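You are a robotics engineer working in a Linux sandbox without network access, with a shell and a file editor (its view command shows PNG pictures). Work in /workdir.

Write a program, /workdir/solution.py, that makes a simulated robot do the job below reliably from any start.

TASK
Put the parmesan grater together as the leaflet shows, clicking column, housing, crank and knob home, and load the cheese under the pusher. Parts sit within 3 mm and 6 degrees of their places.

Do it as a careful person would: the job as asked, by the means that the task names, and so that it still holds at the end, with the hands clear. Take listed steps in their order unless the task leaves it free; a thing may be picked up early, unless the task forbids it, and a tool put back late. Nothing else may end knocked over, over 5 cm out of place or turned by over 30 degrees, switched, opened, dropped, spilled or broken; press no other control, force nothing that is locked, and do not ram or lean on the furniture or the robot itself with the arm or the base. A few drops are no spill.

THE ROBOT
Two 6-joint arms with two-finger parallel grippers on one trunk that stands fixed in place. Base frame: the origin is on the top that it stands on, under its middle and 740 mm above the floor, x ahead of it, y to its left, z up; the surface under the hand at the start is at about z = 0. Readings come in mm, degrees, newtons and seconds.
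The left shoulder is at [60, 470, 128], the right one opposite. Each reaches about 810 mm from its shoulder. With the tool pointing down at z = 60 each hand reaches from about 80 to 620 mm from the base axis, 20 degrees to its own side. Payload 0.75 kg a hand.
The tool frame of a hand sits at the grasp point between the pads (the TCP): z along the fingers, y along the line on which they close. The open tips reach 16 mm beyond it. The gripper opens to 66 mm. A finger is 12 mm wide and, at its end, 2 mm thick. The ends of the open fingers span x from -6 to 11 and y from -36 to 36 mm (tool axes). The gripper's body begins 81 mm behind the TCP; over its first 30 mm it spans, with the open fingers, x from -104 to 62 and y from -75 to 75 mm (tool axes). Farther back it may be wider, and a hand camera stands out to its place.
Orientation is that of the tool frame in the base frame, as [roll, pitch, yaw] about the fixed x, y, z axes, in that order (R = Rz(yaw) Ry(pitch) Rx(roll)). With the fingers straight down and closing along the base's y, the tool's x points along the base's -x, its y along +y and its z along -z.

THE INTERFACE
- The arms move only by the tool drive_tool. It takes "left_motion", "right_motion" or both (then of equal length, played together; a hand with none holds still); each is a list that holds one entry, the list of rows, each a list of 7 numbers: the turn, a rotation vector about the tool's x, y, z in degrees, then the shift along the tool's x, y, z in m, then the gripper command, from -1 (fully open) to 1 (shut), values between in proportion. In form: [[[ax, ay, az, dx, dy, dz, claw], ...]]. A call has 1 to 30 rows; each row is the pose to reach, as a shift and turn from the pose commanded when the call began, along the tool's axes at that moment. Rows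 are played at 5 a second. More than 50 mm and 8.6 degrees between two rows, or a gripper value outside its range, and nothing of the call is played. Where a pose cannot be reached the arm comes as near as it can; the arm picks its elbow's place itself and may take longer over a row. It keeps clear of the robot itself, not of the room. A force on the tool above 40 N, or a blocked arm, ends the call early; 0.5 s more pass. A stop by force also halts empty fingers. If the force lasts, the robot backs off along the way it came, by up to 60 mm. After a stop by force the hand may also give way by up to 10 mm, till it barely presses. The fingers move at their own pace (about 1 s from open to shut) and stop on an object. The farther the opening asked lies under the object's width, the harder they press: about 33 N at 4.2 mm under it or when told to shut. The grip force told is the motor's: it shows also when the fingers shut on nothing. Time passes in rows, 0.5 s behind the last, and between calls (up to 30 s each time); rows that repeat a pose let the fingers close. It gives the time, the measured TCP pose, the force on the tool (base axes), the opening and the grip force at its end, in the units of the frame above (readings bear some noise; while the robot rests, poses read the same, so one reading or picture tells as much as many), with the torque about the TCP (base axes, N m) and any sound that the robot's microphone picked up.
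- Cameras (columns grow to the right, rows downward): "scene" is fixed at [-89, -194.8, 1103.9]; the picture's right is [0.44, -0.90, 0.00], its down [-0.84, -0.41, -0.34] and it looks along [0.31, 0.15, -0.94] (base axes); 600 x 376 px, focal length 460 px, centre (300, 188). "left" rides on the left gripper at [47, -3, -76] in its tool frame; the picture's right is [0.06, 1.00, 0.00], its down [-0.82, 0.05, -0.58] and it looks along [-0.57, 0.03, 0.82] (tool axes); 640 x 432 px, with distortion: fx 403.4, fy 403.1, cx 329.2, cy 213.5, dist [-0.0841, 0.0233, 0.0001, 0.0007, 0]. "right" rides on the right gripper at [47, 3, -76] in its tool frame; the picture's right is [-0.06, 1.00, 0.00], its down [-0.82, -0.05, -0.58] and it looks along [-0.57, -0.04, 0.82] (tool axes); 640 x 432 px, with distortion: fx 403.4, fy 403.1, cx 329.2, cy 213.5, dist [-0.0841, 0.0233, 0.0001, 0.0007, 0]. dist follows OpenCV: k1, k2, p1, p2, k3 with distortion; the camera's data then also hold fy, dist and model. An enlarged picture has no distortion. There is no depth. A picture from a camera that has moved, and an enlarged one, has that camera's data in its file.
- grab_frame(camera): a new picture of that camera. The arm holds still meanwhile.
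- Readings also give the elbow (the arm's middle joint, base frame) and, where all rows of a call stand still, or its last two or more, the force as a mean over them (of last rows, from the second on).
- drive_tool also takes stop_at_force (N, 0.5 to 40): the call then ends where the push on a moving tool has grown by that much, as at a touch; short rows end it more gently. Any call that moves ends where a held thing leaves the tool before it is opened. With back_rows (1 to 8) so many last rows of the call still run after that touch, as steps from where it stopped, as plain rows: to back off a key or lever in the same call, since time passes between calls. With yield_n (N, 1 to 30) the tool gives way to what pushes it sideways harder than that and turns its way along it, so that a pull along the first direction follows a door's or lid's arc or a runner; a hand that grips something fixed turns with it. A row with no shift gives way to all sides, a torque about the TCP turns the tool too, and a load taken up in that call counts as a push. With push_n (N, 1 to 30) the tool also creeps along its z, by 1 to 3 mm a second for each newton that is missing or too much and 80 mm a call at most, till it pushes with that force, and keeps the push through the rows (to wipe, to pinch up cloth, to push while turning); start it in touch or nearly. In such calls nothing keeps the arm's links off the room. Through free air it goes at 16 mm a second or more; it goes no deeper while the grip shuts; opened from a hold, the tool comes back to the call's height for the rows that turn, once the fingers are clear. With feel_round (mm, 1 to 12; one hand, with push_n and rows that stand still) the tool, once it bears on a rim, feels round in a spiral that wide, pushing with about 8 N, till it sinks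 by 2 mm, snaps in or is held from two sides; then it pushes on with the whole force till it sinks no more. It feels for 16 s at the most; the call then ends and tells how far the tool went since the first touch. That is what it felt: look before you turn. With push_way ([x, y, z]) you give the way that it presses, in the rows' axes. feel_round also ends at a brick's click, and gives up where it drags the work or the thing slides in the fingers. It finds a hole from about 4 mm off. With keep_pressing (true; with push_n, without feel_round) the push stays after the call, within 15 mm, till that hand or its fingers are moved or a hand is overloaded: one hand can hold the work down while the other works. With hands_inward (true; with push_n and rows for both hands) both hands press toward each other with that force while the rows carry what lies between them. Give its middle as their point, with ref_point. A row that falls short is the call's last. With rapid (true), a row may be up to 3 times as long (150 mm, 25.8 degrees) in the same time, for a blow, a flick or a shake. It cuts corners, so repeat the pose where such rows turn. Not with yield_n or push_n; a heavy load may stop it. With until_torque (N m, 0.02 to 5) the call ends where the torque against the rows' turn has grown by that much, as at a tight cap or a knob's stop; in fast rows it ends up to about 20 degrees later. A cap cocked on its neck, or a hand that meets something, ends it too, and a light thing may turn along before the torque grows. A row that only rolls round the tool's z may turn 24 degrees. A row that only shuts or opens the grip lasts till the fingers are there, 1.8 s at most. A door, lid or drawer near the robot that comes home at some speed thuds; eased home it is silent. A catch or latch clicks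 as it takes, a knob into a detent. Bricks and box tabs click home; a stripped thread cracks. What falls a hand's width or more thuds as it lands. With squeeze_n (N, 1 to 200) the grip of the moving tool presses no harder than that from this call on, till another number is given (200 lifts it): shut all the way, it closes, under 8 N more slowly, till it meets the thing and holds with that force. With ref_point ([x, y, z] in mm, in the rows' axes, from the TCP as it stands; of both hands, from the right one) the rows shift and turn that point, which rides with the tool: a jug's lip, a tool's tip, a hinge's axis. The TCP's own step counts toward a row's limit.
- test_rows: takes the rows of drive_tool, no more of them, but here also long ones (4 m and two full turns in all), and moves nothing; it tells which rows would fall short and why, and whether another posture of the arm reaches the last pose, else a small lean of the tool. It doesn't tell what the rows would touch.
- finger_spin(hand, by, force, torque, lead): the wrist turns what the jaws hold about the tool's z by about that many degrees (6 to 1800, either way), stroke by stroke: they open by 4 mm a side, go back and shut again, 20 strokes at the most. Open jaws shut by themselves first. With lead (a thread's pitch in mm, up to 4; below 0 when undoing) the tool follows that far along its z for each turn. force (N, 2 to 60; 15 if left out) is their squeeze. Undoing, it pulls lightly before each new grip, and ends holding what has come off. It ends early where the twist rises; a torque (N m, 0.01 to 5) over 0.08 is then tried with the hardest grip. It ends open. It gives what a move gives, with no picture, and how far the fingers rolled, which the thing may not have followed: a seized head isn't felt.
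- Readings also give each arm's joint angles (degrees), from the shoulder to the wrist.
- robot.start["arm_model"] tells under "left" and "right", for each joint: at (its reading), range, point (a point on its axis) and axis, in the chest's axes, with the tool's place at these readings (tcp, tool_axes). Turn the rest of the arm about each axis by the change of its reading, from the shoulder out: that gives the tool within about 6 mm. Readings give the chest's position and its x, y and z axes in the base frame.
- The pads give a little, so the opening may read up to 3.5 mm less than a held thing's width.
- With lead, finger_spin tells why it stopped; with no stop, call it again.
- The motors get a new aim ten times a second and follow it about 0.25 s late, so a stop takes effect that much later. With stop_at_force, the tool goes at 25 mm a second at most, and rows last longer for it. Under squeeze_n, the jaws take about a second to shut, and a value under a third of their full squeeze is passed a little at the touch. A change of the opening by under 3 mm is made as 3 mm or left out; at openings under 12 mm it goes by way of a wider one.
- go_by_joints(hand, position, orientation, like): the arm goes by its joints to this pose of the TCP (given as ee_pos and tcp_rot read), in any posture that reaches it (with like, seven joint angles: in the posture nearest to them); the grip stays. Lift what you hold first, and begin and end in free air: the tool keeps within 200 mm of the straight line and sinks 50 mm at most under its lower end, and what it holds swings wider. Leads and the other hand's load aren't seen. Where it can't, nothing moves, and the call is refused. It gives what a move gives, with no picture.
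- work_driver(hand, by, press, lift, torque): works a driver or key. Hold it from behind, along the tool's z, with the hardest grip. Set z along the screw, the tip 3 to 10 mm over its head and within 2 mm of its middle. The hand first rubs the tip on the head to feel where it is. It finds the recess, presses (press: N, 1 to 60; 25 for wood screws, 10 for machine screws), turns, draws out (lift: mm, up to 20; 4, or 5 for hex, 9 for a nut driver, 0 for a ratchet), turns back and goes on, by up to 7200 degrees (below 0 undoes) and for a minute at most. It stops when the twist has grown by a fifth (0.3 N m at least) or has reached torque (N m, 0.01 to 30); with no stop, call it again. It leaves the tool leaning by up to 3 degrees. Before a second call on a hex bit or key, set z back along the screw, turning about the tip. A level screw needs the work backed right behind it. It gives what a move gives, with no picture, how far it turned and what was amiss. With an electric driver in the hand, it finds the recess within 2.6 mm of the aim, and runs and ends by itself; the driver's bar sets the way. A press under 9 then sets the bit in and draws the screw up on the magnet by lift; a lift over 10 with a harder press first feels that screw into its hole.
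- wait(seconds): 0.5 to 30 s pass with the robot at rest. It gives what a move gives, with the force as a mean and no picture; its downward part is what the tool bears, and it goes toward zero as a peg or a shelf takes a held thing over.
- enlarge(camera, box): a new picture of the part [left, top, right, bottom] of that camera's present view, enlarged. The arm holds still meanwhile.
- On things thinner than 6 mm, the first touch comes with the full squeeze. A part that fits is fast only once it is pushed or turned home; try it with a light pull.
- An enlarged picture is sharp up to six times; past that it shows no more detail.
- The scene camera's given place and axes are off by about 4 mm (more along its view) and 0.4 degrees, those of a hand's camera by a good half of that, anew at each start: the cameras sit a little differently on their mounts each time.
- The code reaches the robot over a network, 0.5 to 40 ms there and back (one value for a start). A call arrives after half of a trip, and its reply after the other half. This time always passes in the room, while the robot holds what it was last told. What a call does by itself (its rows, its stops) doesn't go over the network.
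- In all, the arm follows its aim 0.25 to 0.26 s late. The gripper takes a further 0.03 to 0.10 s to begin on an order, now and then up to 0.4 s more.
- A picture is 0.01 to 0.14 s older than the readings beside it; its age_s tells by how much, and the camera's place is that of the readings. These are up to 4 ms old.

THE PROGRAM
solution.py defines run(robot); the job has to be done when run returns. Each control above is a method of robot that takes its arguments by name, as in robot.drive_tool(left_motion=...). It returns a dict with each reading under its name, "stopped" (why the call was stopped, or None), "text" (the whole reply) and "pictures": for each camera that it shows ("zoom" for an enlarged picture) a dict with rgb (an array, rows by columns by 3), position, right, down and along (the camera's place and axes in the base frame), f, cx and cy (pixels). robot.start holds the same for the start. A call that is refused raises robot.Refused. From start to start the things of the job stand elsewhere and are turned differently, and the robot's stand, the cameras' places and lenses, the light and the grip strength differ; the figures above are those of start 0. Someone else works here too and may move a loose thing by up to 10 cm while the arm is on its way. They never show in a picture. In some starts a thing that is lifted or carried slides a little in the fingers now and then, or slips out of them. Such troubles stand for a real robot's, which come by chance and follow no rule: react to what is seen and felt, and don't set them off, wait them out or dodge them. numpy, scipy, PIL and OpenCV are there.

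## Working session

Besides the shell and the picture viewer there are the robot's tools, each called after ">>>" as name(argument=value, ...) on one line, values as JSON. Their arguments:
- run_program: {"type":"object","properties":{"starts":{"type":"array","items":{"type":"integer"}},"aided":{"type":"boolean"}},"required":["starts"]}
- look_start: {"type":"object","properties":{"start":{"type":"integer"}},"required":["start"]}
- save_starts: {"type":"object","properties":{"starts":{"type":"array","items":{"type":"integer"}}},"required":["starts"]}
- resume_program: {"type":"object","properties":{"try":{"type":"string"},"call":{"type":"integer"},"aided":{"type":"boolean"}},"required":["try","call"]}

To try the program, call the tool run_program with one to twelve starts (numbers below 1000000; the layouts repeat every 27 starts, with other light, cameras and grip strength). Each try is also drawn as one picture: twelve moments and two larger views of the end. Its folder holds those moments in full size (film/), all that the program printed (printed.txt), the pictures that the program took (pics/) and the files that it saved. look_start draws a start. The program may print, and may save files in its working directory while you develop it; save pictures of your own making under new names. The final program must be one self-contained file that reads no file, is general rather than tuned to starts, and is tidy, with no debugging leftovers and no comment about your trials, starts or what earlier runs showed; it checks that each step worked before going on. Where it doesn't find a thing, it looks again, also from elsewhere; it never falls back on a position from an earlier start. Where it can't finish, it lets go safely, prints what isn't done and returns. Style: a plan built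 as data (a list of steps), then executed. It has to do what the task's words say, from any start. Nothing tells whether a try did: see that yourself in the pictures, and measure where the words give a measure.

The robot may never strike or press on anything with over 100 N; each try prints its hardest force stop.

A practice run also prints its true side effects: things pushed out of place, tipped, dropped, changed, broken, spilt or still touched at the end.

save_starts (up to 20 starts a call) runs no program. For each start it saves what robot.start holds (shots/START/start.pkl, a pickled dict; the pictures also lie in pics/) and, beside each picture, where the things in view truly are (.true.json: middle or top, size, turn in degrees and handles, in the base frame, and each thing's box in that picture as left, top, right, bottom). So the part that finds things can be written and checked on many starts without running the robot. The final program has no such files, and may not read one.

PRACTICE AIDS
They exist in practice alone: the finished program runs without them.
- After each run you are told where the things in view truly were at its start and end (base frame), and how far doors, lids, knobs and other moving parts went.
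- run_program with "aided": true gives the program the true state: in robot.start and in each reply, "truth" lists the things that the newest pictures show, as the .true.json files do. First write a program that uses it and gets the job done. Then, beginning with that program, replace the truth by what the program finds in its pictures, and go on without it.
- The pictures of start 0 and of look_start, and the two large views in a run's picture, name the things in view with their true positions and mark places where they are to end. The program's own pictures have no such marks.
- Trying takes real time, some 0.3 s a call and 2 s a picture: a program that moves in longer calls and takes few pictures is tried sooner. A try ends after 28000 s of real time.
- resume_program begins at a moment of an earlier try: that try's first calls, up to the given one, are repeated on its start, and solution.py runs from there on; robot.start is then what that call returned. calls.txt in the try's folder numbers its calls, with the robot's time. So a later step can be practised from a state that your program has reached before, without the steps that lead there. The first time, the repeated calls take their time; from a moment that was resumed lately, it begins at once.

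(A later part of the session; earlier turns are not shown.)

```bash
                self.slide(hand, shift(15 * Z) @ self.where(hand) @ shift(0, 0, -20))

    def slide(self, hand, goal):
        """Moves the tool in a straight line."""
        start = self.where(hand)
        self.follow(hand, [self.joints(hand, blend(start, goal, share))
                           for share in np.linspace(0, 1, 7)[1:]], 10)

    def miss(self, hand, goal, tip):
        """The shift of a frame riding on the tool, and the turn, that lack to a goal of the tool."""
        rest = inverse(self.where(hand) @ tip) @ goal @ tip
        return np.r_[rest[:3, 3], turn_vector(rest)]

    def joint_step(self, hand, goal, tip, slack, least):
        """The joints' step to a goal. The wrist makes up for steps too small for the stiffer joints."""
        q = self.stances[hand].q
        tool, whole = tool_pose(hand, q), self.joints(hand, goal) - q
        moves = adjoint(inverse(tool @ tip) @ shift(tool[:3, 3])) @ jacobian(hand, q) / slack[:, None]
        for smallest in (least, 0.06):
            arm = whole[:3] * (np.abs(whole[:3]) > smallest)
            rest = moves[:, :3] @ (whole[:3] - arm)
            wrist = np.linalg.lstsq(moves[:, 3:], rest, rcond=None)[0]
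            if np.all(np.abs(rest - moves[:, 3:] @ wrist) < 0.7):
                break
        return np.r_[arm, whole[3:] + wrist]

    def stride(self, hand, step, count, push=0.0):
        """Commands for a short step of the joints; those that are not to turn keep their command."""
        q, before = self.stances[hand].q, self.push[hand]
        aim = np.where(np.abs(step) > 0.02, self.command(hand, q + step, step), self.aim[hand] - before)
        self.push[hand] = push + np.zeros(6)
        return list(np.linspace(aim - step + before, aim + push, count + 1)[1:])

    def learn_lag(self, hand, meant, step):
        error = 0.7 * (meant - self.stances[hand].q) * (np.abs(step) > 0.02)
        share = np.where(LAG * step > 0, 1, [0.4, 0.3, 0.4, 1, 1, 1])
        self.lag[hand] = np.clip(self.lag[hand] + share * error, LAG - 0.6, LAG + 0.6)

    def settle(self, hand, goal, tip, slack, tries=6):
        """Steps to a near goal until a frame riding on the tool is within the slack of it."""
        for _ in range(tries):
            miss, q = self.miss(hand, goal, tip), self.stances[hand].q
            if np.all(np.abs(miss) < slack):
                break
            step = self.joint_step(hand, goal, tip, slack, 0.5)
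            self.drive({hand: self.stride(hand, step, 2 + int(joint_travel(q, q + step) / 18))})
            self.learn_lag(hand, q + step, step)
        if np.any(np.abs(self.miss(hand, goal, tip)) > slack + 4):
            raise Mishap(f"the {hand} hand does not get where it should")

    def feed(self, hand, goal, tip, limit, brace=None, pace=3.5):
        """Feeds the tool to a goal along -z of a frame riding on it, and returns how far it ends
        short. Held up, it pushes ever harder, up to a limit (N); a bracing hand pushes back."""
        axis, clicks, force, backing = (goal @ tip)[:3, 2], self.clicks, 0.0, 0.0
        braced = self.where(brace or hand)[:3, 3]
        short = -self.miss(hand, goal, tip)[2]
        for _ in range(70):
            if short < 1 or force > limit or self.clicks > clicks:
                break
            q, length = self.stances[hand].q, min(pace, short + 0.5)
            step = self.joint_step(hand, shift((short - length) * axis) @ goal, tip, IN_LINE, 0.06)
            point = apply(tool_pose(hand, q), tip[:3, 3])
            rows = {hand: self.stride(hand, step, 2, yielding(hand, q, -force * axis, point))}
            if brace:
                rows[brace] = self.stride(brace, np.zeros(6), 2, yielding(
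                    brace, self.stances[brace].q, (0.5 * force + backing) * axis, braced))
            self.drive({side: qs + qs[-1:] * (2 if force else 0) for side, qs in rows.items()})
            before, short = short, -self.miss(hand, goal, tip)[2]
            LOG("feed", hand, short, "F", force, self.miss(hand, goal, tip)[[0, 1, 3, 4]], np.array(self.reading.get(hand + "_mean force", [])), *((axis @ (self.where(brace)[:3, 3] - braced), backing, np.array(self.reading.get(brace + "_mean force", []))) if brace else ()))  # DEV
            if norm(self.reading.get(hand + "_mean force", 0)) > 35:
                break
            if brace and axis @ (braced - self.where(brace)[:3, 3]) > 1:
                backing = min(backing + 3, 15)
            if before - short < 0.35 * length:
                force += 3.0
            elif before - short > 0.7 * length:
                if not force:
                    self.learn_lag(hand, q + step, step)
                force = max(0.0, force - 1.5)
        return short

    def relax(self, *hands):
        """Takes the strain out of arms where they are."""
        rows = {}
        for hand in hands:
            self.push[hand] = np.zeros(6)
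            rows[hand] = np.linspace(self.aim[hand], self.command(hand, self.stances[hand].q, 0), 5)[1:]
        self.drive(rows)

    def set_jaws(self, hand, opening, squeeze=200):
        self.jaws[hand] = min(opening, OPEN)
        self.drive({hand: [self.aim[hand]] * (3 if squeeze > 10 else 10)}, squeeze_n=squeeze)
''',
"PARKED = np","IN_LINE = spread([0.5, 0.5, 2.5], 0.9)  # the slack of a part that is lined up with its place\nPARKED = np")

ed('f',"def candidates(belief, views, name, region=TABLE, count=24000):","def candidates(belief, views, name, region, hint):",
"""    poses = guesses(belief, views, name, region, count)
""","""    poses = guesses(belief, views, name, region, 6000 if name in LANDMARKS else 30000)
    if hint is not None:
        steps = RANDOM.normal(size=(3000, 6)) * spread(12, 25) * RANDOM.uniform(size=(3000, 1))
        poses = np.vstack([poses, np.float32(hint) @ small_moves(steps, shape.middle)])
""",
('def found_in','def tracked_in'),'''def between_its_ends(belief, views, where):
    """The leaflet's pose, slid along its lower edge to where it covers the table."""
    runs, scores = np.arange(-330, 331, 3), 0
    points = apply(where, [(run, -95.3 + 0.574 * up, 0.82 * up) for up in (10, 20, 30) for run in runs])
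    for view in views:
        camera = belief.camera(view)
        cells = view.cells(*apply(inverse(camera), points).T)
        free = view.free.ravel()[cells] & ~belief.hidden(camera[:3, 3], points, view.stances, "leaflet")
        scores += free * (0.5 * view.colour("pale").ravel()[cells] - 20
                          - view.colour("table").ravel()[cells])
    cover = np.convolve(np.tanh(scores / 100).reshape(3, -1).sum(0), np.ones(141), "valid")
    return where @ shift(runs[70 + cover.argmax()], 0, 0)


def followed(belief, views, name, where, deviation):
    """The belief with a thing put at a pose and then tracked through the views."""
    belief = belief.copy()
    belief.put(name, where, deviation)
    for view in sorted(views, key=lambda view: -belief.sight(view, name).share):
        belief = tracked_in(belief, view, name)[1]
    return belief


def found_in(belief, views, name, region, hint=None):
    """The evidence for a thing's best pose in the views, and the belief that has it there."""
    belief = belief.copy()
    belief.drop(name)
    trials = [] if hint is None else [followed(belief, views, name, hint, spread(4, 4))]
    for where in candidates(belief, views, name, region, hint):
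        if name in LANDMARKS:
            trial = followed(belief, views, name, levelled(where), spread([20, 20, 0.1], [0.03, 0.03, 5]))
            if name == "leaflet":
                where = between_its_ends(trial, views, trial.where(name))
                trial = followed(belief, views, name, where, spread([3, 5, 0.1], [0.03, 0.03, 1]))
        else:
            trial = belief.copy()
            trial.put(name, where, spread(15, 10))
            trial.fit([(view, name) for view in views])
        trials.append(trial)
    return max(((evidence(trial, views, name), trial) for trial in trials
                if apply(trial.where(name), SHAPES[name].corners)[:, 2].min() > -6),
               key=lambda item: item[0], default=(0.0, belief))


''',
"    if sight.share < 0.15 or len(sight.points) < 12:","    if sight.share < (0.15 if name in LANDMARKS else 0.08) or len(sight.points) < 10:")

ed('i',"""            if (room.clearance(q, OPEN) > 28 and room.route(now, q, OPEN) and not
                    self.belief.hidden(eye, target + 45 * unit([eye - target]), stances).any()):
                self.jaws[hand] = OPEN
                self.travel(hand, q)
                return
""","""            if (room.clearance(q, OPEN) > 28 and crowding(hand, q) > CROWDED and not
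                    self.belief.hidden(eye, target + 45 * unit([eye - target]), stances).any()):
                path = room.route(now, q, OPEN)
                if path:
                    self.jaws[hand] = OPEN
                    return self.travel(hand, q, path)
                if next(failures) > 3:
                    break
""","        mount = self.belief.mean[hand, \"mount\"]\n        for _ in range(1500)","        mount, failures = self.belief.mean[hand, \"mount\"], itertools.count()\n        for _ in range(1500)",
('    def find(self','    def chart_clutter'),'''    def find(self, name, views, region, hint=None):
        """Searches views for a thing and believes in it if the evidence, returned, suffices."""
        score, belief = found_in(self.belief, views, name, region, hint)
        if score > LIKELY:
            self.belief = belief
        return score

    def apart_from(self, name, points):
        """Which points are not over or close by a thing."""
        corners = SHAPES[name].corners
        box = np.column_stack([corners.min(0), corners.max(0)]).reshape(1, 6)
        return box_distances(apply(inverse(self.where(name)), points * [1, 1, 0] + 8 * Z), box) > 25

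''',
("""            corners = SHAPES[name].corners
            box = np.column_stack([corners.min(0), corners.max(0)]).reshape(1, 6)
            bare |=""","        solid ="),"            bare |= ~self.apart_from(name, grid)\n",
'''        self.travel("right", PARKED)\n''','''        self.park("right")\n''',
"            self.travel(hand, PARKED)\n","            self.park(hand)\n",
"    def survey(self, sides):\n        \"\"\"Finds the base, learns the arms by it, and finds the things expected on each side.\"\"\"","    def survey(self):\n        \"\"\"Finds the base, learns the arms by it, and finds the things expected on each side.\"\"\"",
"in sides.items():","in EXPECTED.items():",
"SURE, LIKELY =",'''EXPECTED = {"left": ["small board", "bowl", "drum", "cheese"],
            "right": ["wide board", "leaflet", "housing", "hopper", "column", "pusher", "crank", "knob"]}
SURE, LIKELY =''',
('    def inspect(self',None),'''    def look_round(self, hand, point, elevations):
        """Looks at a point closely, from a side that the views so far do not have."""
        ways = [self.belief.camera(view)[:3, 3] - point for view in self.views]
        return self.look(hand, [point], (200, 270), elevations, lambda camera, q: min(
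            [angle_between(camera[:3, 3] - point, way) / 50 for way in ways] + [1.0]))

    def inspect(self, name, preferred):
        """Looks at a loose part closely from several sides; tells whether it is there."""
        point, hint, self.views = self.middle(name), self.where(name), []
        hand = self.nearer_hand(point, preferred)
        self.look_round(hand, point, (40, 75))
        for count in range(2, 5):
            self.look_round(hand, point, (40, 75))
            score = self.find(name, self.views, around(point, 60), hint)
            if score > SURE or score < 0.1 * count:
                break
            if score > LIKELY:
                point = self.middle(name)
        if score > LIKELY:
            self.clutter = self.clutter[self.apart_from(name, self.clutter)]
            if name == "housing":
                self.tell_ends_apart(hand)
            self.check_neighbours(name)
        else:
            self.belief.drop(name)
        return score > LIKELY

    def tell_ends_apart(self, hand):
        """Looks at the housing's ends until it is plain which one is open."""
        vote = sum(mouth_vote(self.belief, view) for view in self.views)
        for _ in range(3):
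            if abs(vote) > 0.7:
                break
            barrel = self.where("housing") @ BARREL
            view = self.look(hand, [barrel[:3, 3]], (190, 300), (25, 90), lambda camera, q, barrel=barrel:
                             3 * abs(unit(apply(inverse(barrel), camera[:3, 3]))[2]))
            self.track(view, "housing")
            vote += mouth_vote(self.belief, view)
        LOG("vote", vote, len(self.views))  # DEV
        if vote < 0:
            self.belief = followed(self.belief, self.views, "housing",
                                   self.where("housing") @ spin(180 * Z), spread(2, 2))

    def loose(self):
        return [name for name, holder in self.belief.holder.items()
                if name not in LANDMARKS and not holder]

    def check_neighbours(self, name):
        """Follows the other loose parts that the views show, in case they have been moved."""
        for other in self.loose():
            views = [view for view in self.views if self.covered(
                view.hand, self.belief.camera(view), self.middle(other)[None])[0] > 0.5]
            if other != name and views and not sum(bool(self.track(view, other)) for view in views):
                self.find(other, self.views, around(self.middle(other), 130), self.where(other))

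    def locate(self, name, hand):
        """Makes sure of a loose part's pose, searching ever wider if it is not where it was."""
        searches = [(looker, np.clip(PATCHES[looker] + [[-90], [90]], *TABLE), 8)
                    for looker in (hand, OTHER[hand])]
        try:
            if name in self.belief.holder:
                last = self.middle(name)
                if self.inspect(name, hand):
                    return
                searches.insert(0, (self.nearer_hand(last, hand), around(last, 160), 3))
            for looker, region, count in searches:
                self.park(OTHER[looker])
                self.scan(looker, region, count)
                if self.find(name, self.views, region) > LIKELY and self.inspect(name, hand):
                    return
                self.views = []
            raise Mishap(f"the {name} is not to be found")
        finally:
            self.views = []

    def nearer_hand(self, point, preferred):
        """The hand that is best placed to look at a point; the other one makes way."""
        hand = min(SIDE, key=lambda hand: norm(point - shoulder(hand)) - 200 * (hand == preferred))
        self.park(OTHER[hand])
        return hand

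    def fitted(self):
        return [name for name in PLACES if self.belief.holder.get(name) == "base"]

    def track_grater(self, view, but=None):
        """Follows the base and what is on it; tells whether the view bears them out."""
        names = [name for name in ["base", *self.fitted()] if name not in (but, "cheese")]
        names.sort(key=lambda name: -self.belief.sight(view, name, 100).share * SHAPES[name].radius)
        results = [self.track(view, name) for name in names]
        return results.count(True) >= max(1, results.count(False))

    def check_grater(self):
        """Makes sure that the base is where it was, and finds it anew if it is not."""
        self.views = []
        for _ in range(3):
            view = self.look("left", [self.middle("base")], (300, 380), (45, 80),
                             lambda camera, q: RANDOM.uniform())
            if evidence(self.belief, [view], "base") > 0.35:
                break
        else:
            before, riders = self.belief, {name: self.belief.mean[name] for name in self.fitted()}
            self.belief = before.copy()
            for name in riders:
                self.belief.drop(name)
            if self.find("base", self.views, around(self.middle("base"), 180)) <= LIKELY:
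                self.belief = before
                raise Mishap("the base is not to be seen")
            for name, where in riders.items():
                self.belief.put(name, where, spread(1, 1), "base")
        self.views = []
        self.park("left")
''')
E
cat > /workdir/src/j_work.py <<'E'


# ----------------------------------------------------------------------------------------------
# Taking parts, turning them over and putting them down
# ----------------------------------------------------------------------------------------------
ON_PADS = shift(PAD)
# A put-down between two grips: how poor it is, the hold to take and the tool's pose to let go in.
Regrip = namedtuple("Regrip", "cost hold tool")


class Hands(Eyes):
    """Grips and releases parts, checking each by the opening and by the hand's camera."""

    def __init__(self, robot):
        super().__init__(robot)
        self.taken_at = {}  # the tool's pose in which each hand took what it holds
        self.engaged = set()  # the hands whose fingers are round something

    def grip(self, name, hold, squeeze=200):
        """Closes a hand on a part, looking on the way that it still is where it was."""
        hand, grasp = hold.hand, inverse(self.where(name)) @ hold.tool
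        self.jaws[hand] = min(OPEN, hold.width + GAPE)
        self.travel(hand, self.room(hand).joints(hold.tool @ shift(0, 0, -STANDOFF)))
        self.engaged.add(hand)
        for back, slack in ((22, [2, 1.2, 4]), (0, [1.2, 0.8, 1.5])):
            self.confirm(hand, name)
            self.settle(hand, self.where(name) @ grasp @ shift(0, 0, -back), ON_PADS, spread(slack, 1.5))
        self.confirm(hand, name)
        self.set_jaws(hand, 0.0, squeeze)
        LOG("grip", name, hand, "opening", self.stances[hand].opening, hold.width, self.stances[hand].q.round())  # DEV
        if abs(self.stances[hand].opening - hold.width) > min(5, 0.6 * hold.width):
            raise Mishap(f"the fingers did not close on the {name} as meant")

    def confirm(self, hand, name):
        view = self.snap(hand)
        self.take_bearings(view)
        for doubt in (0.5, 2.5):
            self.belief.doubt(name, spread(doubt, doubt))
            if self.track(view, name) is not False:
                return
        raise Mishap(f"the {name} is no longer where it was")

    def take(self, name, hold, squeeze):
        self.grip(name, hold, squeeze)
        self.taken_at[hold.hand] = self.where(hold.hand)
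        self.belief.put(name, inverse(self.where(hold.hand)) @ self.where(name), np.zeros(6), hold.hand)

    def lift(self, hand):
        """Lifts the held part by the clearest way."""
        room, tool = self.room(hand), self.where(hand)

        def worth(way):
            qs, strain = room.strain([shift(length * way) @ tool for length in (12, 26, FAR)])
            if strain == math.inf:
                return -math.inf
            return 10 * way[2] + sum(min(room.clearance(q, self.stances[hand].opening), 6) for q in qs)

        ways = [Z] + [about_z(yaw) @ about_y(lean) @ Z for lean in (30, 60) for yaw in range(0, 360, 45)]
        self.slide(hand, shift(FAR * max(ways, key=worth)) @ tool)
        self.check_grip(hand)

    def check_grip(self, hand):
        """Measures how the held part sits in the fingers, and returns the view taken for it."""
        name, view = self.held(hand), self.snap(hand)
        pads, results = inverse(self.belief.mean[name]) @ ON_PADS, []
        for slip in (spread([1.2, 0.6, 1.2], [1, 2, 1]), spread([5, 1, 5], [4, 14, 4])):
            trial = self.belief.copy()
            trial.doubt(name, slip, pads)
            seen, trial = tracked_in(trial, view, name)
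            if seen:
                results.append((trial.support(view, name)[0] - 0.05 * len(results), trial))
        if not results or self.stances[hand].opening < 1.5:
            raise Mishap(f"the {name} is not to be seen in the fingers")
        self.belief = max(results, key=lambda result: result[0])[1]
        GRIP(self, view, name, pads, results)  # DEV
        return view

    def let_go(self, hand, gape=GAPE):
        """Opens the fingers and draws them back."""
        name = self.held(hand)
        if name:
            self.belief.put(name, self.where(name), spread(2, 3))
        if self.jaws[hand] == 0:
            self.relax(hand)
            self.set_jaws(hand, self.stances[hand].opening + gape + 1)
        self.engaged.discard(hand)
        self.slide(hand, self.where(hand) @ shift(0, 0, -STANDOFF))

    def put_down(self, hand, tool):
        """Lowers the held part to a pose of the tool, or until it rests, and lets go of it."""
        above, tip = shift(25 * Z) @ tool, pose(tool[:3, :3].T, PAD)
        if gap(self.where(hand), above)[0] > 50 or gap(self.where(hand), above)[1] > 10:
            self.travel(hand, self.room(hand).joints(shift(FAR * Z) @ tool))
        self.slide(hand, above)
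        self.feed(hand, shift(-2.5 * Z) @ tool, tip, 3, pace=4.5)
        self.let_go(hand)

    def free_spots(self, name, room):
        """Level spots with space round them for a part, the nearest first."""
        rim = circles((0.75 * SHAPES[name].radius + 6, 0), sides=12)[0]
        cells, spots = room.cells[room.cells[:, 2] < 150], []
        for spot in SPOTS[within(SPOTS, np.array([[130, -500], [500, 420]]))]:
            levels = room.floor(spot + rim)
            space = np.linalg.norm((cells - spot)[:, :2], axis=1).min() - SHAPES[name].radius
            if np.ptp(levels) == 0 and space > 20:
                spots.append((norm(spot - self.middle(name)) - 3 * min(space, 70), [*spot[:2], levels[0]]))
        return [spot for _, spot in sorted(spots)]

    def plan_regrip(self, name, onward):
        """The best way found to take a part and put it down; onward rates the pose it is left in."""
        where, shape, attitudes = self.where(name), SHAPES[name], []
        for hand in SIDE:
            room = self.room(hand)
            for grasp in grasps(name):
                hold = room.best_hold(name, where, grasp, 12.0)
                for twin, up in itertools.product(TWINS[name], RESTS[name] if hold.hand else []):
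                    tool = twin @ grasp.tool
                    if up @ tool[:3, 2] < -0.2 and abs(up @ tool[:3, 1]) < 0.75:
                        doubt = hold.cost + 6 * abs(up @ tool[:3, 1]) + 2 * up @ tool[:3, 2] - up[2]
                        attitudes.append((math.exp(-doubt / 2), hold, pose(upright(up)), tool))
        rooms = {hand: self.room(hand, [name], ask=False) for hand in SIDE}
        spots, best = self.free_spots(name, rooms["right"]), Regrip(math.inf, None, None)
        if not attitudes or not spots:
            return best
        odds, rated = np.array([attitude[0] for attitude in attitudes]), 0
        for i in RANDOM.choice(len(odds), 1500, p=odds / odds.sum()):
            _, hold, rest, tool = attitudes[i]
            spot = spots[int(len(spots) * RANDOM.uniform() ** 2)]
            middle, lowest = apply(rest, shape.middle), apply(rest, shape.corners)[:, 2].min()
            there = (shift(spot) @ spin(RANDOM.uniform(0, 360) * Z)
                     @ shift(-middle[0], -middle[1], -lowest) @ rest)
            cost = hold.cost + norm(spot - self.middle(name)) / 200
            cost += rooms[hold.hand].hold(there @ tool, hold.width, limit=min(best.cost - cost, 7)).cost
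            if cost < best.cost:
                best = cheapest([best, Regrip(cost + onward(there, best.cost - cost), hold, there @ tool)])
                rated += 1
                if rated == 50:
                    break
        return best

    def regrip(self, name, plan, squeeze):
        hand = plan.hold.hand
        there = plan.tool @ inverse(plan.hold.tool) @ self.where(name)
        LOG("regrip", name, hand, plan.cost, there[:3, 3].round(), "up", there[2, :3])  # DEV
        self.park(OTHER[hand])
        self.take(name, plan.hold, squeeze)
        self.lift(hand)
        hold = self.room(hand).hold(there @ inverse(self.belief.mean[name]), plan.hold.width)
        self.put_down(hand, hold.tool if hold.cost < math.inf else plan.tool)


# ----------------------------------------------------------------------------------------------
# Fitting the parts
# ----------------------------------------------------------------------------------------------
# A step of the leaflet. mate: the part that it goes on; depth: how far it goes in (mm); lead: from
# how far before that it is lined up; push: the most force (N) that takes it home; braced: the
# other hand holds the drum against the push; drop: how high over its place it is let go.
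Step = namedtuple("Step", "part hand mate depth lead push braced drop squeeze gape",
                  defaults=(25, 3, False, 0, 200, GAPE))
CLICK = 48  # the push of a part that clicks home
ATTEMPTS, TIME_LIMIT = 7, 3600


class Fitter(Hands):
    """Carries out the leaflet's steps, and tries again when one goes wrong."""

    def __init__(self, robot):
        super().__init__(robot)
        self.clicks_before = 0

    def place(self, step):
        """The pose in which a part belongs, reckoned from the part that it goes on."""
        nominal = self.where("base") @ PLACES[step.mate]
        mate = twin_nearest(step.mate, self.where(step.mate), nominal)
        return pose((nominal @ inverse(PLACES[step.mate]) @ PLACES[step.part])[:3, :3]
                    if step.braced else (mate @ inverse(PLACES[step.mate]) @ PLACES[step.part])[:3, :3],
                    (mate @ inverse(PLACES[step.mate]) @ PLACES[step.part])[:3, 3])

    def misfit(self, step):
        """How far a part is from its place: to the side and along its axis (mm), and in degrees."""
        place = self.place(step)
        where = twin_nearest(step.part, self.where(step.part), place)
        offset = (inverse(place) @ where)[:3, 3]
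        return norm(offset[:2]), offset[2], gap(where, place)[1]

    def started(self, step):
        """Whether a part is some way into its place."""
        aside, height, angle = self.misfit(step)
        return aside < 4 and -8 < height < step.depth + step.drop - 4 and angle < 9

    def fitting_hold(self, step, grasp, room):
        seat = self.place(step) @ shift(0, 0, step.drop)
        return room.best_hold(step.part, seat, grasp, gape=step.gape,
                              way_out=(step.depth + step.lead) * seat[:3, 2])

    def choose(self, step):
        """The best hold with which a part can be fitted at once, and a regrip if that is better."""
        name, room = step.part, self.room(step.hand, [step.part], ask=False)
        usable = [grasp._replace(cost=grasp.cost + self.fitting_hold(step, grasp, room).cost)
                  for grasp in grasps(name)]
        usable.sort(key=lambda grasp: grasp.cost)

        def direct(room, where, limit=math.inf):
            best = NO_HOLD
            for grasp in usable:
                if grasp.cost < min(limit, best.cost):
                    hold = room.best_hold(name, where, grasp, min(limit, best.cost) - grasp.cost)
                    best = cheapest([best, hold._replace(cost=hold.cost + grasp.cost)])
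            return best

        hold = direct(self.room(step.hand), self.where(name))
        if hold.cost > usable[0].cost + 5:
            self.park("left")
            self.park("right")
            plan = self.plan_regrip(name, lambda where, limit: min(
                direct(room, where, min(limit, 20)).cost, 30 - 8 * where[2, 2]))
            if plan.cost < hold.cost:
                return hold, plan
        return hold, None

    def make_space(self, name):
        """Sets the nearest loose part aside."""
        others = [(norm(self.middle(other) - self.middle(name)) - SHAPES[other].radius, other)
                  for other in self.loose() if other != name]
        distance, other = min(others, default=(math.inf, None))
        if distance < 110:
            step = next(step for step in PLAN if step.part == other)
            self.locate(other, step.hand)
            plan = self.plan_regrip(other, lambda where, limit: 10 * (1 - where[2, 2]) + 20 * ramp(
                norm(where[:3, 3] - self.middle(name)), 170, 100))
            if plan.hold:
                return self.regrip(other, plan, step.squeeze)
        raise Mishap(f"there is no way to take hold of the {name}")

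    def fetch(self, step):
        """Gets a part into the hand in a grip that it can be fitted with."""
        for _ in range(4):
            self.locate(step.part, step.hand)
            self.park(OTHER[step.hand])
            hold, plan = self.choose(step)
            LOG("hold", step.part, hold.cost, hold.tool[:3, 2] if hold.hand else "")  # DEV
            if self.started(step):
                if step.push != CLICK and self.sits(step):
                    return
                if hold.hand:
                    return self.take(step.part, hold, step.squeeze)
            if plan:
                self.regrip(step.part, plan, step.squeeze)
            elif hold.hand:
                self.take(step.part, hold, step.squeeze)
                return self.lift(step.hand)
            else:
                self.make_space(step.part)
        raise Mishap(f"the {step.part} does not come to lie as it should")

    def post_watcher(self, step):
        """Brings the other hand's camera to where it sees the part go in from the side."""
        watcher, mouth = OTHER[step.hand], apply(self.place(step), (step.depth + step.drop) * Z)
        own = (self.where(step.hand) @ self.belief.mean[step.hand, "mount"])[:3, 3] - mouth
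        try:
            self.go_to_view(watcher, [mouth], (220, 320), (20, 50), lambda camera, q: norm(
                np.cross(unit(own), unit(camera[:3, 3] - mouth))))
        except Mishap:
            return None
        return watcher

    def watch(self, step, watcher):
        """Measures a held part against the grater."""
        self.belief.doubt("base", spread([0.4, 0.4, 0], [0, 0, 0.15]))
        seen = self.track_grater(self.check_grip(step.hand))
        if watcher:
            view = self.snap(watcher, apply(self.place(step), (step.depth + step.drop + 20) * Z), 80)
            seen |= self.track_grater(view)
            self.track(view, step.part)
        if not seen:
            raise Mishap(f"the {step.mate} is not where it was")

    def brace(self, hand):
        """Takes hold of the drum's collar and holds the drum home."""
        room, hold = self.room(hand), NO_HOLD
        for grasp in grasps("drum"):
            option = room.best_hold("drum", self.where("drum"), grasp, hold.cost - grasp.cost, way_out=0 * Z)
            hold = cheapest([hold, option._replace(cost=option.cost + grasp.cost)])
        if not hold.hand:
            raise Mishap("there is no way to hold the drum")
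        self.grip("drum", hold)
        tip = inverse(self.where(hand)) @ self.where("drum")
        out = self.misfit(next(step for step in PLAN if step.part == "drum"))[1]
        if out > 1.2:
            self.feed(hand, self.where("drum") @ shift(0, 0, -out - 1) @ inverse(tip), tip, 3)
            self.belief.put("drum", inverse(self.where("base")) @ self.where(hand) @ tip,
                            spread(0.5, 0.5), "base")
        self.belief.doubt("drum", spread(0.6, 0.5))

    def clicked(self):
        return self.clicks > self.clicks_before

    def insert(self, step):
        """Lines the held part up with its place and takes it home; tells whether that worked."""
        name, hand, other = step.part, step.hand, OTHER[step.hand]
        twin = inverse(self.where(name)) @ twin_nearest(name, self.where(name), self.place(step))
        brace = other if step.braced else None

        def at(height):
            tip = self.belief.mean[name] @ twin
            return self.place(step) @ shift(0, 0, step.drop + height) @ inverse(tip), tip

        if self.started(step):
            if brace:
                self.brace(brace)
        else:
            watcher = self.post_watcher(step)
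            self.watch(step, watcher)
            if brace:
                self.brace(brace)
                watcher = None
                self.watch(step, watcher)
            self.settle(hand, *at(step.depth + 15), spread([2, 2, 4], 1.5))
            self.watch(step, watcher)
            for height in (11, 7):
                self.settle(hand, *at(step.depth + height), spread([3, 3, 1], 1.5), tries=1)
            self.settle(hand, *at(step.depth + 3.5), IN_LINE)
        try:
            short = self.feed(hand, *at(3.5), 9, brace, pace=5 if step.depth > 50 else 3.5)
            if short < 3 and not self.clicked():
                self.feed(hand, *at(-10 if step.push == CLICK else -2.5 if step.push else 0),
                          step.push, brace)
        except Mishap:
            short = math.inf
        self.relax(*self.engaged)
        LOG("inserted", name, np.array(self.misfit(step)), short, self.clicked())  # DEV
        if self.clicked() if step.push == CLICK else short < 3:
            return True
        if self.stances[hand].opening < 1.5:
            raise Mishap(f"the {name} has slipped from the fingers")
        goal, tip = at(step.depth + 12)
        if self.feed(hand, goal, tip @ spin(180 * X), 6, pace=6) > 10:
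            return True
        self.slide(hand, at(step.depth + step.lead)[0])
        if brace:
            self.let_go(brace)
        return False

    def fit(self, step):
        """Carries the held part to its place, puts it in and lets go."""
        name, hand = step.part, step.hand
        if not self.started(step):
            grasp = Grasp(inverse(self.belief.mean[name]), self.stances[hand].opening, 0)
            hold = self.fitting_hold(step, grasp, self.room(hand))
            LOG("fit", name, hold.cost, "pad", apply(grasp[0], PAD), "z", grasp[0][:3, 2], "y", grasp[0][:3, 1])  # DEV
            if not hold.hand:
                raise Mishap(f"the {name} cannot be fitted as it is held")
            before = shift((step.depth + step.lead) * self.place(step)[:3, 2]) @ hold.tool
            self.travel(hand, self.room(hand).joints(before))
        if not any(self.insert(step) for _ in range(3)):
            raise Mishap(f"the {name} does not go in")
        where = shift(-step.drop * Z) @ inverse(self.where("base")) @ self.where(name)
        self.belief.put(name, where, spread(1.5, 2), "base")
        self.let_go(hand, step.gape)
        if step.braced:
            self.let_go(OTHER[hand])
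            self.belief.doubt("drum", spread(1, 1))
            self.belief.doubt("crank", spread(1, [1, 1, 4]), np.eye(4))

    def sits(self, step):
        aside, height, angle = self.misfit(step)
        LOG("sits", step.part, aside, height, angle)  # DEV
        if step.part == "cheese":
            return aside < 5 and abs(height) < 8
        return aside < 3 and abs(height) < 3 and angle < 5.5

    def verify(self, step):
        """Looks whether a part that has been let go sits in its place."""
        name, seen, self.views = step.part, 0, []
        for look in range(4):
            if look < 2 and name != "cheese":
                view = self.snap(OTHER[step.hand], self.middle(name), 90) if look else self.snap(step.hand)
            else:
                self.park(OTHER[step.hand])
                view = self.look_round(step.hand, self.middle(name),
                                       (72, 90) if name == "cheese" else (25, 60))
            self.track_grater(view, but=name)
            seen += bool(self.track(view, name))
            if look and seen and self.sits(step):
                break
        self.views = []
        if not (step.push == CLICK and self.clicked()) and not (seen and self.sits(step)):
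            self.belief.put(name, self.where(name), spread(3, 3))
            raise Mishap(f"the {name} does not sit in its place")

    def clear_hands(self, step=None):
        """Puts back what a hand still holds, and takes both hands out of the way."""
        for hand in sorted(self.engaged, key=lambda hand: bool(self.held(hand))):
            name = self.held(hand)
            if name:
                self.relax(hand)
            own = step is not None and name == step.part
            if name and self.stances[hand].opening < 1.5:
                fallen = shift(0, 0, 6 - apply(self.where(name), SHAPES[name].corners)[:, 2].min())
                over = own and self.misfit(step)[0] < 10 and (self.place(step)[2, 2] > 0.9
                                                             or self.started(step))
                self.belief.put(name, self.place(step) if over else fallen @ self.where(name), spread(3, 3))
            elif name and not (own and self.started(step)):
                self.put_down(hand, self.taken_at[hand])
                continue
            self.let_go(hand)
        for hand in SIDE:
            self.park(hand)

    def assemble(self, step, again):
        """One attempt at a step."""
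        if again:
            self.check_grater()
        if self.belief.holder.get(step.part) != "base":
            if not (step.push == CLICK and self.clicked() and self.started(step)):
                self.clicks_before = self.clicks
                self.fetch(step)
            if self.held(step.hand):
                self.fit(step)
            else:
                self.belief.put(step.part, inverse(self.where("base")) @ self.where(step.part),
                                spread(1.5, 2), "base")
        self.verify(step)

    def persist(self, step=None):
        """Surveys the table or carries out a step, trying again after a mishap."""
        self.clicks_before = self.clicks
        for attempt in range(ATTEMPTS):
            try:
                if step or attempt:
                    self.clear_hands(step)
                if self.reading["time"] > TIME_LIMIT:
                    break
                self.assemble(step, attempt > 0) if step else self.survey()
                return True
            except Mishap as mishap:
                LOG("MISHAP", mishap, _tb.extract_tb(mishap.__traceback__)[-1].name, ">".join(f.name for f in _tb.extract_tb(mishap.__traceback__)[1:] if f.name[0] != "_"))  # DEV
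                print(f"{step.part if step else 'survey'}: {mishap}")
        return False

    def withdraw(self, step):
        for _ in range(3):
            try:
                return self.clear_hands(step)
            except Mishap as mishap:
                print(f"withdrawing: {mishap}")


PLAN = [
    Step("bowl", "left", "base", depth=6),
    Step("column", "right", "base", depth=20, push=CLICK),
    Step("housing", "right", "column", depth=16, push=CLICK),
    Step("drum", "left", "housing", depth=64, lead=40, push=3),
    Step("crank", "right", "drum", depth=13, lead=50, push=CLICK, braced=True),
    Step("knob", "right", "crank", depth=18, lead=45, push=CLICK, braced=True),
    Step("hopper", "right", "housing", depth=14),
    Step("cheese", "left", "housing", depth=24, push=0, drop=40, squeeze=5, gape=5),
    Step("pusher", "right", "housing", depth=24, lead=35, push=0, drop=1.5),
]


def run(robot):
    fitter, done, step = Fitter(robot), [], None
    if RESUME(fitter) or fitter.persist():
        for step in PLAN:
            if SAVE(fitter, step): continue  # DEV
            if not fitter.persist(step):
                break
            done.append(step)
    fitter.withdraw(step)
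    left = [step.part for step in PLAN if step not in done]
    print("Not done: " + ", ".join(left) if left else "The grater is put together and loaded.")
E
python - <<'E'
from ed import ed
ed('trace.py',"""'trim',s.trim[h]))""","""'lag',(s.lag[h]-LAG).mean(0)))
def GRIP(s,v,n,pads,res):
    v.entry['after']=_snapb(s.belief); d=inverse(ON_PADS)@s.belief.mean[n]@pads
    LOG('track p%d'%v.no,v.hand,n,True,'HELD',np.array([r[0] for r in res]),'slip',d[:3,3],turn_vector(d),_err(s,n))""",
",_err(s,n),'play',s.belief.mean[v.stances[v.hand].play])",",_err(s,n))",
"if r is False or (n not in LANDMARKS[1:] and r):","if r is not None and n not in LANDMARKS[1:]:")
E
cat > a.py <<'E'
from lib import *
def LOG(*a): pass
def worker(R,state=None):
    w=Fitter.__new__(Fitter); w.belief=mkbelief(R.cell['belief']); w.clutter=R.cell['clutter']; w.permits=lambda h,qs:crowding(h,qs[0])>105; w.park=lambda h:0
    w.stances={h:Stance(PARKED,66,x[2]) for h,x in R.cell['stances'].items()}; return w
if __name__=='__main__':
  for st in (7,18,23,26):
    R=Run(f'011_start{st}'); w=worker(R); out=[]
    V=[R.view(i) for i in range(22)]; B=R.belief(21); t=time.time(); e,B2=found_in(B,V,'leaflet',TABLE); print('leaflet',e,B2.where('leaflet')[:2,3]-B2.where('base')[:2,3]-np.subtract(R.truth['leaflet']['centre'],R.truth['base']['centre'])[:2],time.time()-t)
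    w.belief.put('leaflet',B2.where('leaflet'),spread(1,1))
    if st==23: w.belief.mean['housing']=w.belief.mean['housing']@spin(180*Z)
    for step in PLAN:
        t=time.time(); h,p=w.choose(step)
        out.append('%s %.1f %s %.0fs'%(step.part,h.cost,'REGRIP %.1f %.1f %s'%(p.cost,p.hold.cost,p.tool[:3,3].round()) if p else '',time.time()-t))
        w.belief.put(step.part,PLACES[step.part],spread(1,1),'base')
    print(st,len(w.clutter),'|'.join(out))
E
cd ..; timeout 550 python dev/a.py
```

```text
leaflet 0.6512389246440888 [2.36 6.23] 9.923458814620972
7 1969 bowl 1.9  1s|column 1.6  0s|housing 6.7 REGRIP 2.2 0.9 [436. -68. 103.] 2s|drum 4.6  2s|crank 13.9 REGRIP 13.1 7.6 [ 263. -442.   30.] 2s|knob 2.5  2s|hopper 1.6  1s|cheese 3.9  1s|pusher 1.1  0s
leaflet 0.7587199159384901 [2.4  2.48] 12.105561971664429
18 2304 bowl 1.9  1s|column 1.0  0s|housing inf REGRIP 34.9 2.3 [ 165. -240.   36.] 1s|drum 2.9  2s|crank inf REGRIP 6.9 1.5 [ 120. -207.   20.] 2s|knob 4.5  2s|hopper 1.8  0s|cheese inf  1s|pusher 1.1  0s
leaflet 0.6121781129580278 [ 1.73 -3.59] 9.05929160118103
23 3843 bowl 1.8  1s|column 1.0  0s|housing inf REGRIP 3.5 1.3 [436.  -7. 103.] 1s|drum 3.5  3s|crank 3.5  1s|knob 2.6  1s|hopper 2.1  0s|cheese 4.2  1s|pusher 1.5  0s
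leaflet 0.5242660553693859 [ 1.78 -0.74] 10.067381620407104
26 1855 bowl 1.9  1s|column 1.6  0s|housing 0.9  0s|drum 2.9  2s|crank 3.0  1s|knob 2.2  2s|hopper 1.6  0s|cheese inf  0s|pusher 3.5  0s
```

```bash
cd /workdir; ls; wc -l src/*.py dev/*.py; ls runs | tail -30; free -m
```

```text
dev
pics
runs
shots
solution.py
src
start0
   155 src/a_kin.py
   154 src/b_shape.py
   111 src/c_parts.py
   137 src/d_view.py
   228 src/e_belief.py
   217 src/f_search.py
   223 src/g_room.py
   283 src/h_arms.py
   286 src/i_looks.py
   472 src/j_work.py
    16 dev/a.py
    17 dev/b.py
    95 dev/ba.py
     6 dev/calls.py
    77 dev/dims.py
    58 dev/dv.py
    10 dev/ed.py
   145 dev/kin.py
    48 dev/lib.py
    13 dev/loglib.py
    32 dev/mock.py
    17 dev/mont.py
    17 dev/plot.py
    44 dev/pshapes.py
    16 dev/s1.py
   102 dev/shape.py
     7 dev/show.py
    12 dev/t1.py
    15 dev/t10.py
    30 dev/t2.py
    19 dev/t3.py
    37 dev/t4.py
    16 dev/t5.py
    39 dev/t6.py
    13 dev/t7.py
     9 dev/t8.py
    14 dev/t9.py
    70 dev/trace.py
    38 dev/x1.py
    39 dev/x2.py
    13 dev/x3.py
    17 dev/x4.py
    14 dev/x5.py
    62 dev/xbase.py
  3443 total
006_start9
007_start1
007_start13
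007_start14
007_start15
007_start16
007_start18
007_start19
007_start23
007_start3
007_start4
007_start5
007_start7
008_start0
008_start1
008_start2
009_start0
010_start0
011_start14
011_start18
011_start23
011_start26
011_start3
011_start7
012_start2
012_start8
013_start10
013_start12
013_start8
014_start0
               total        used        free      shared  buff/cache   available
Mem:            3984         306        3515          13         383        3677
Swap:              0           0           0
```

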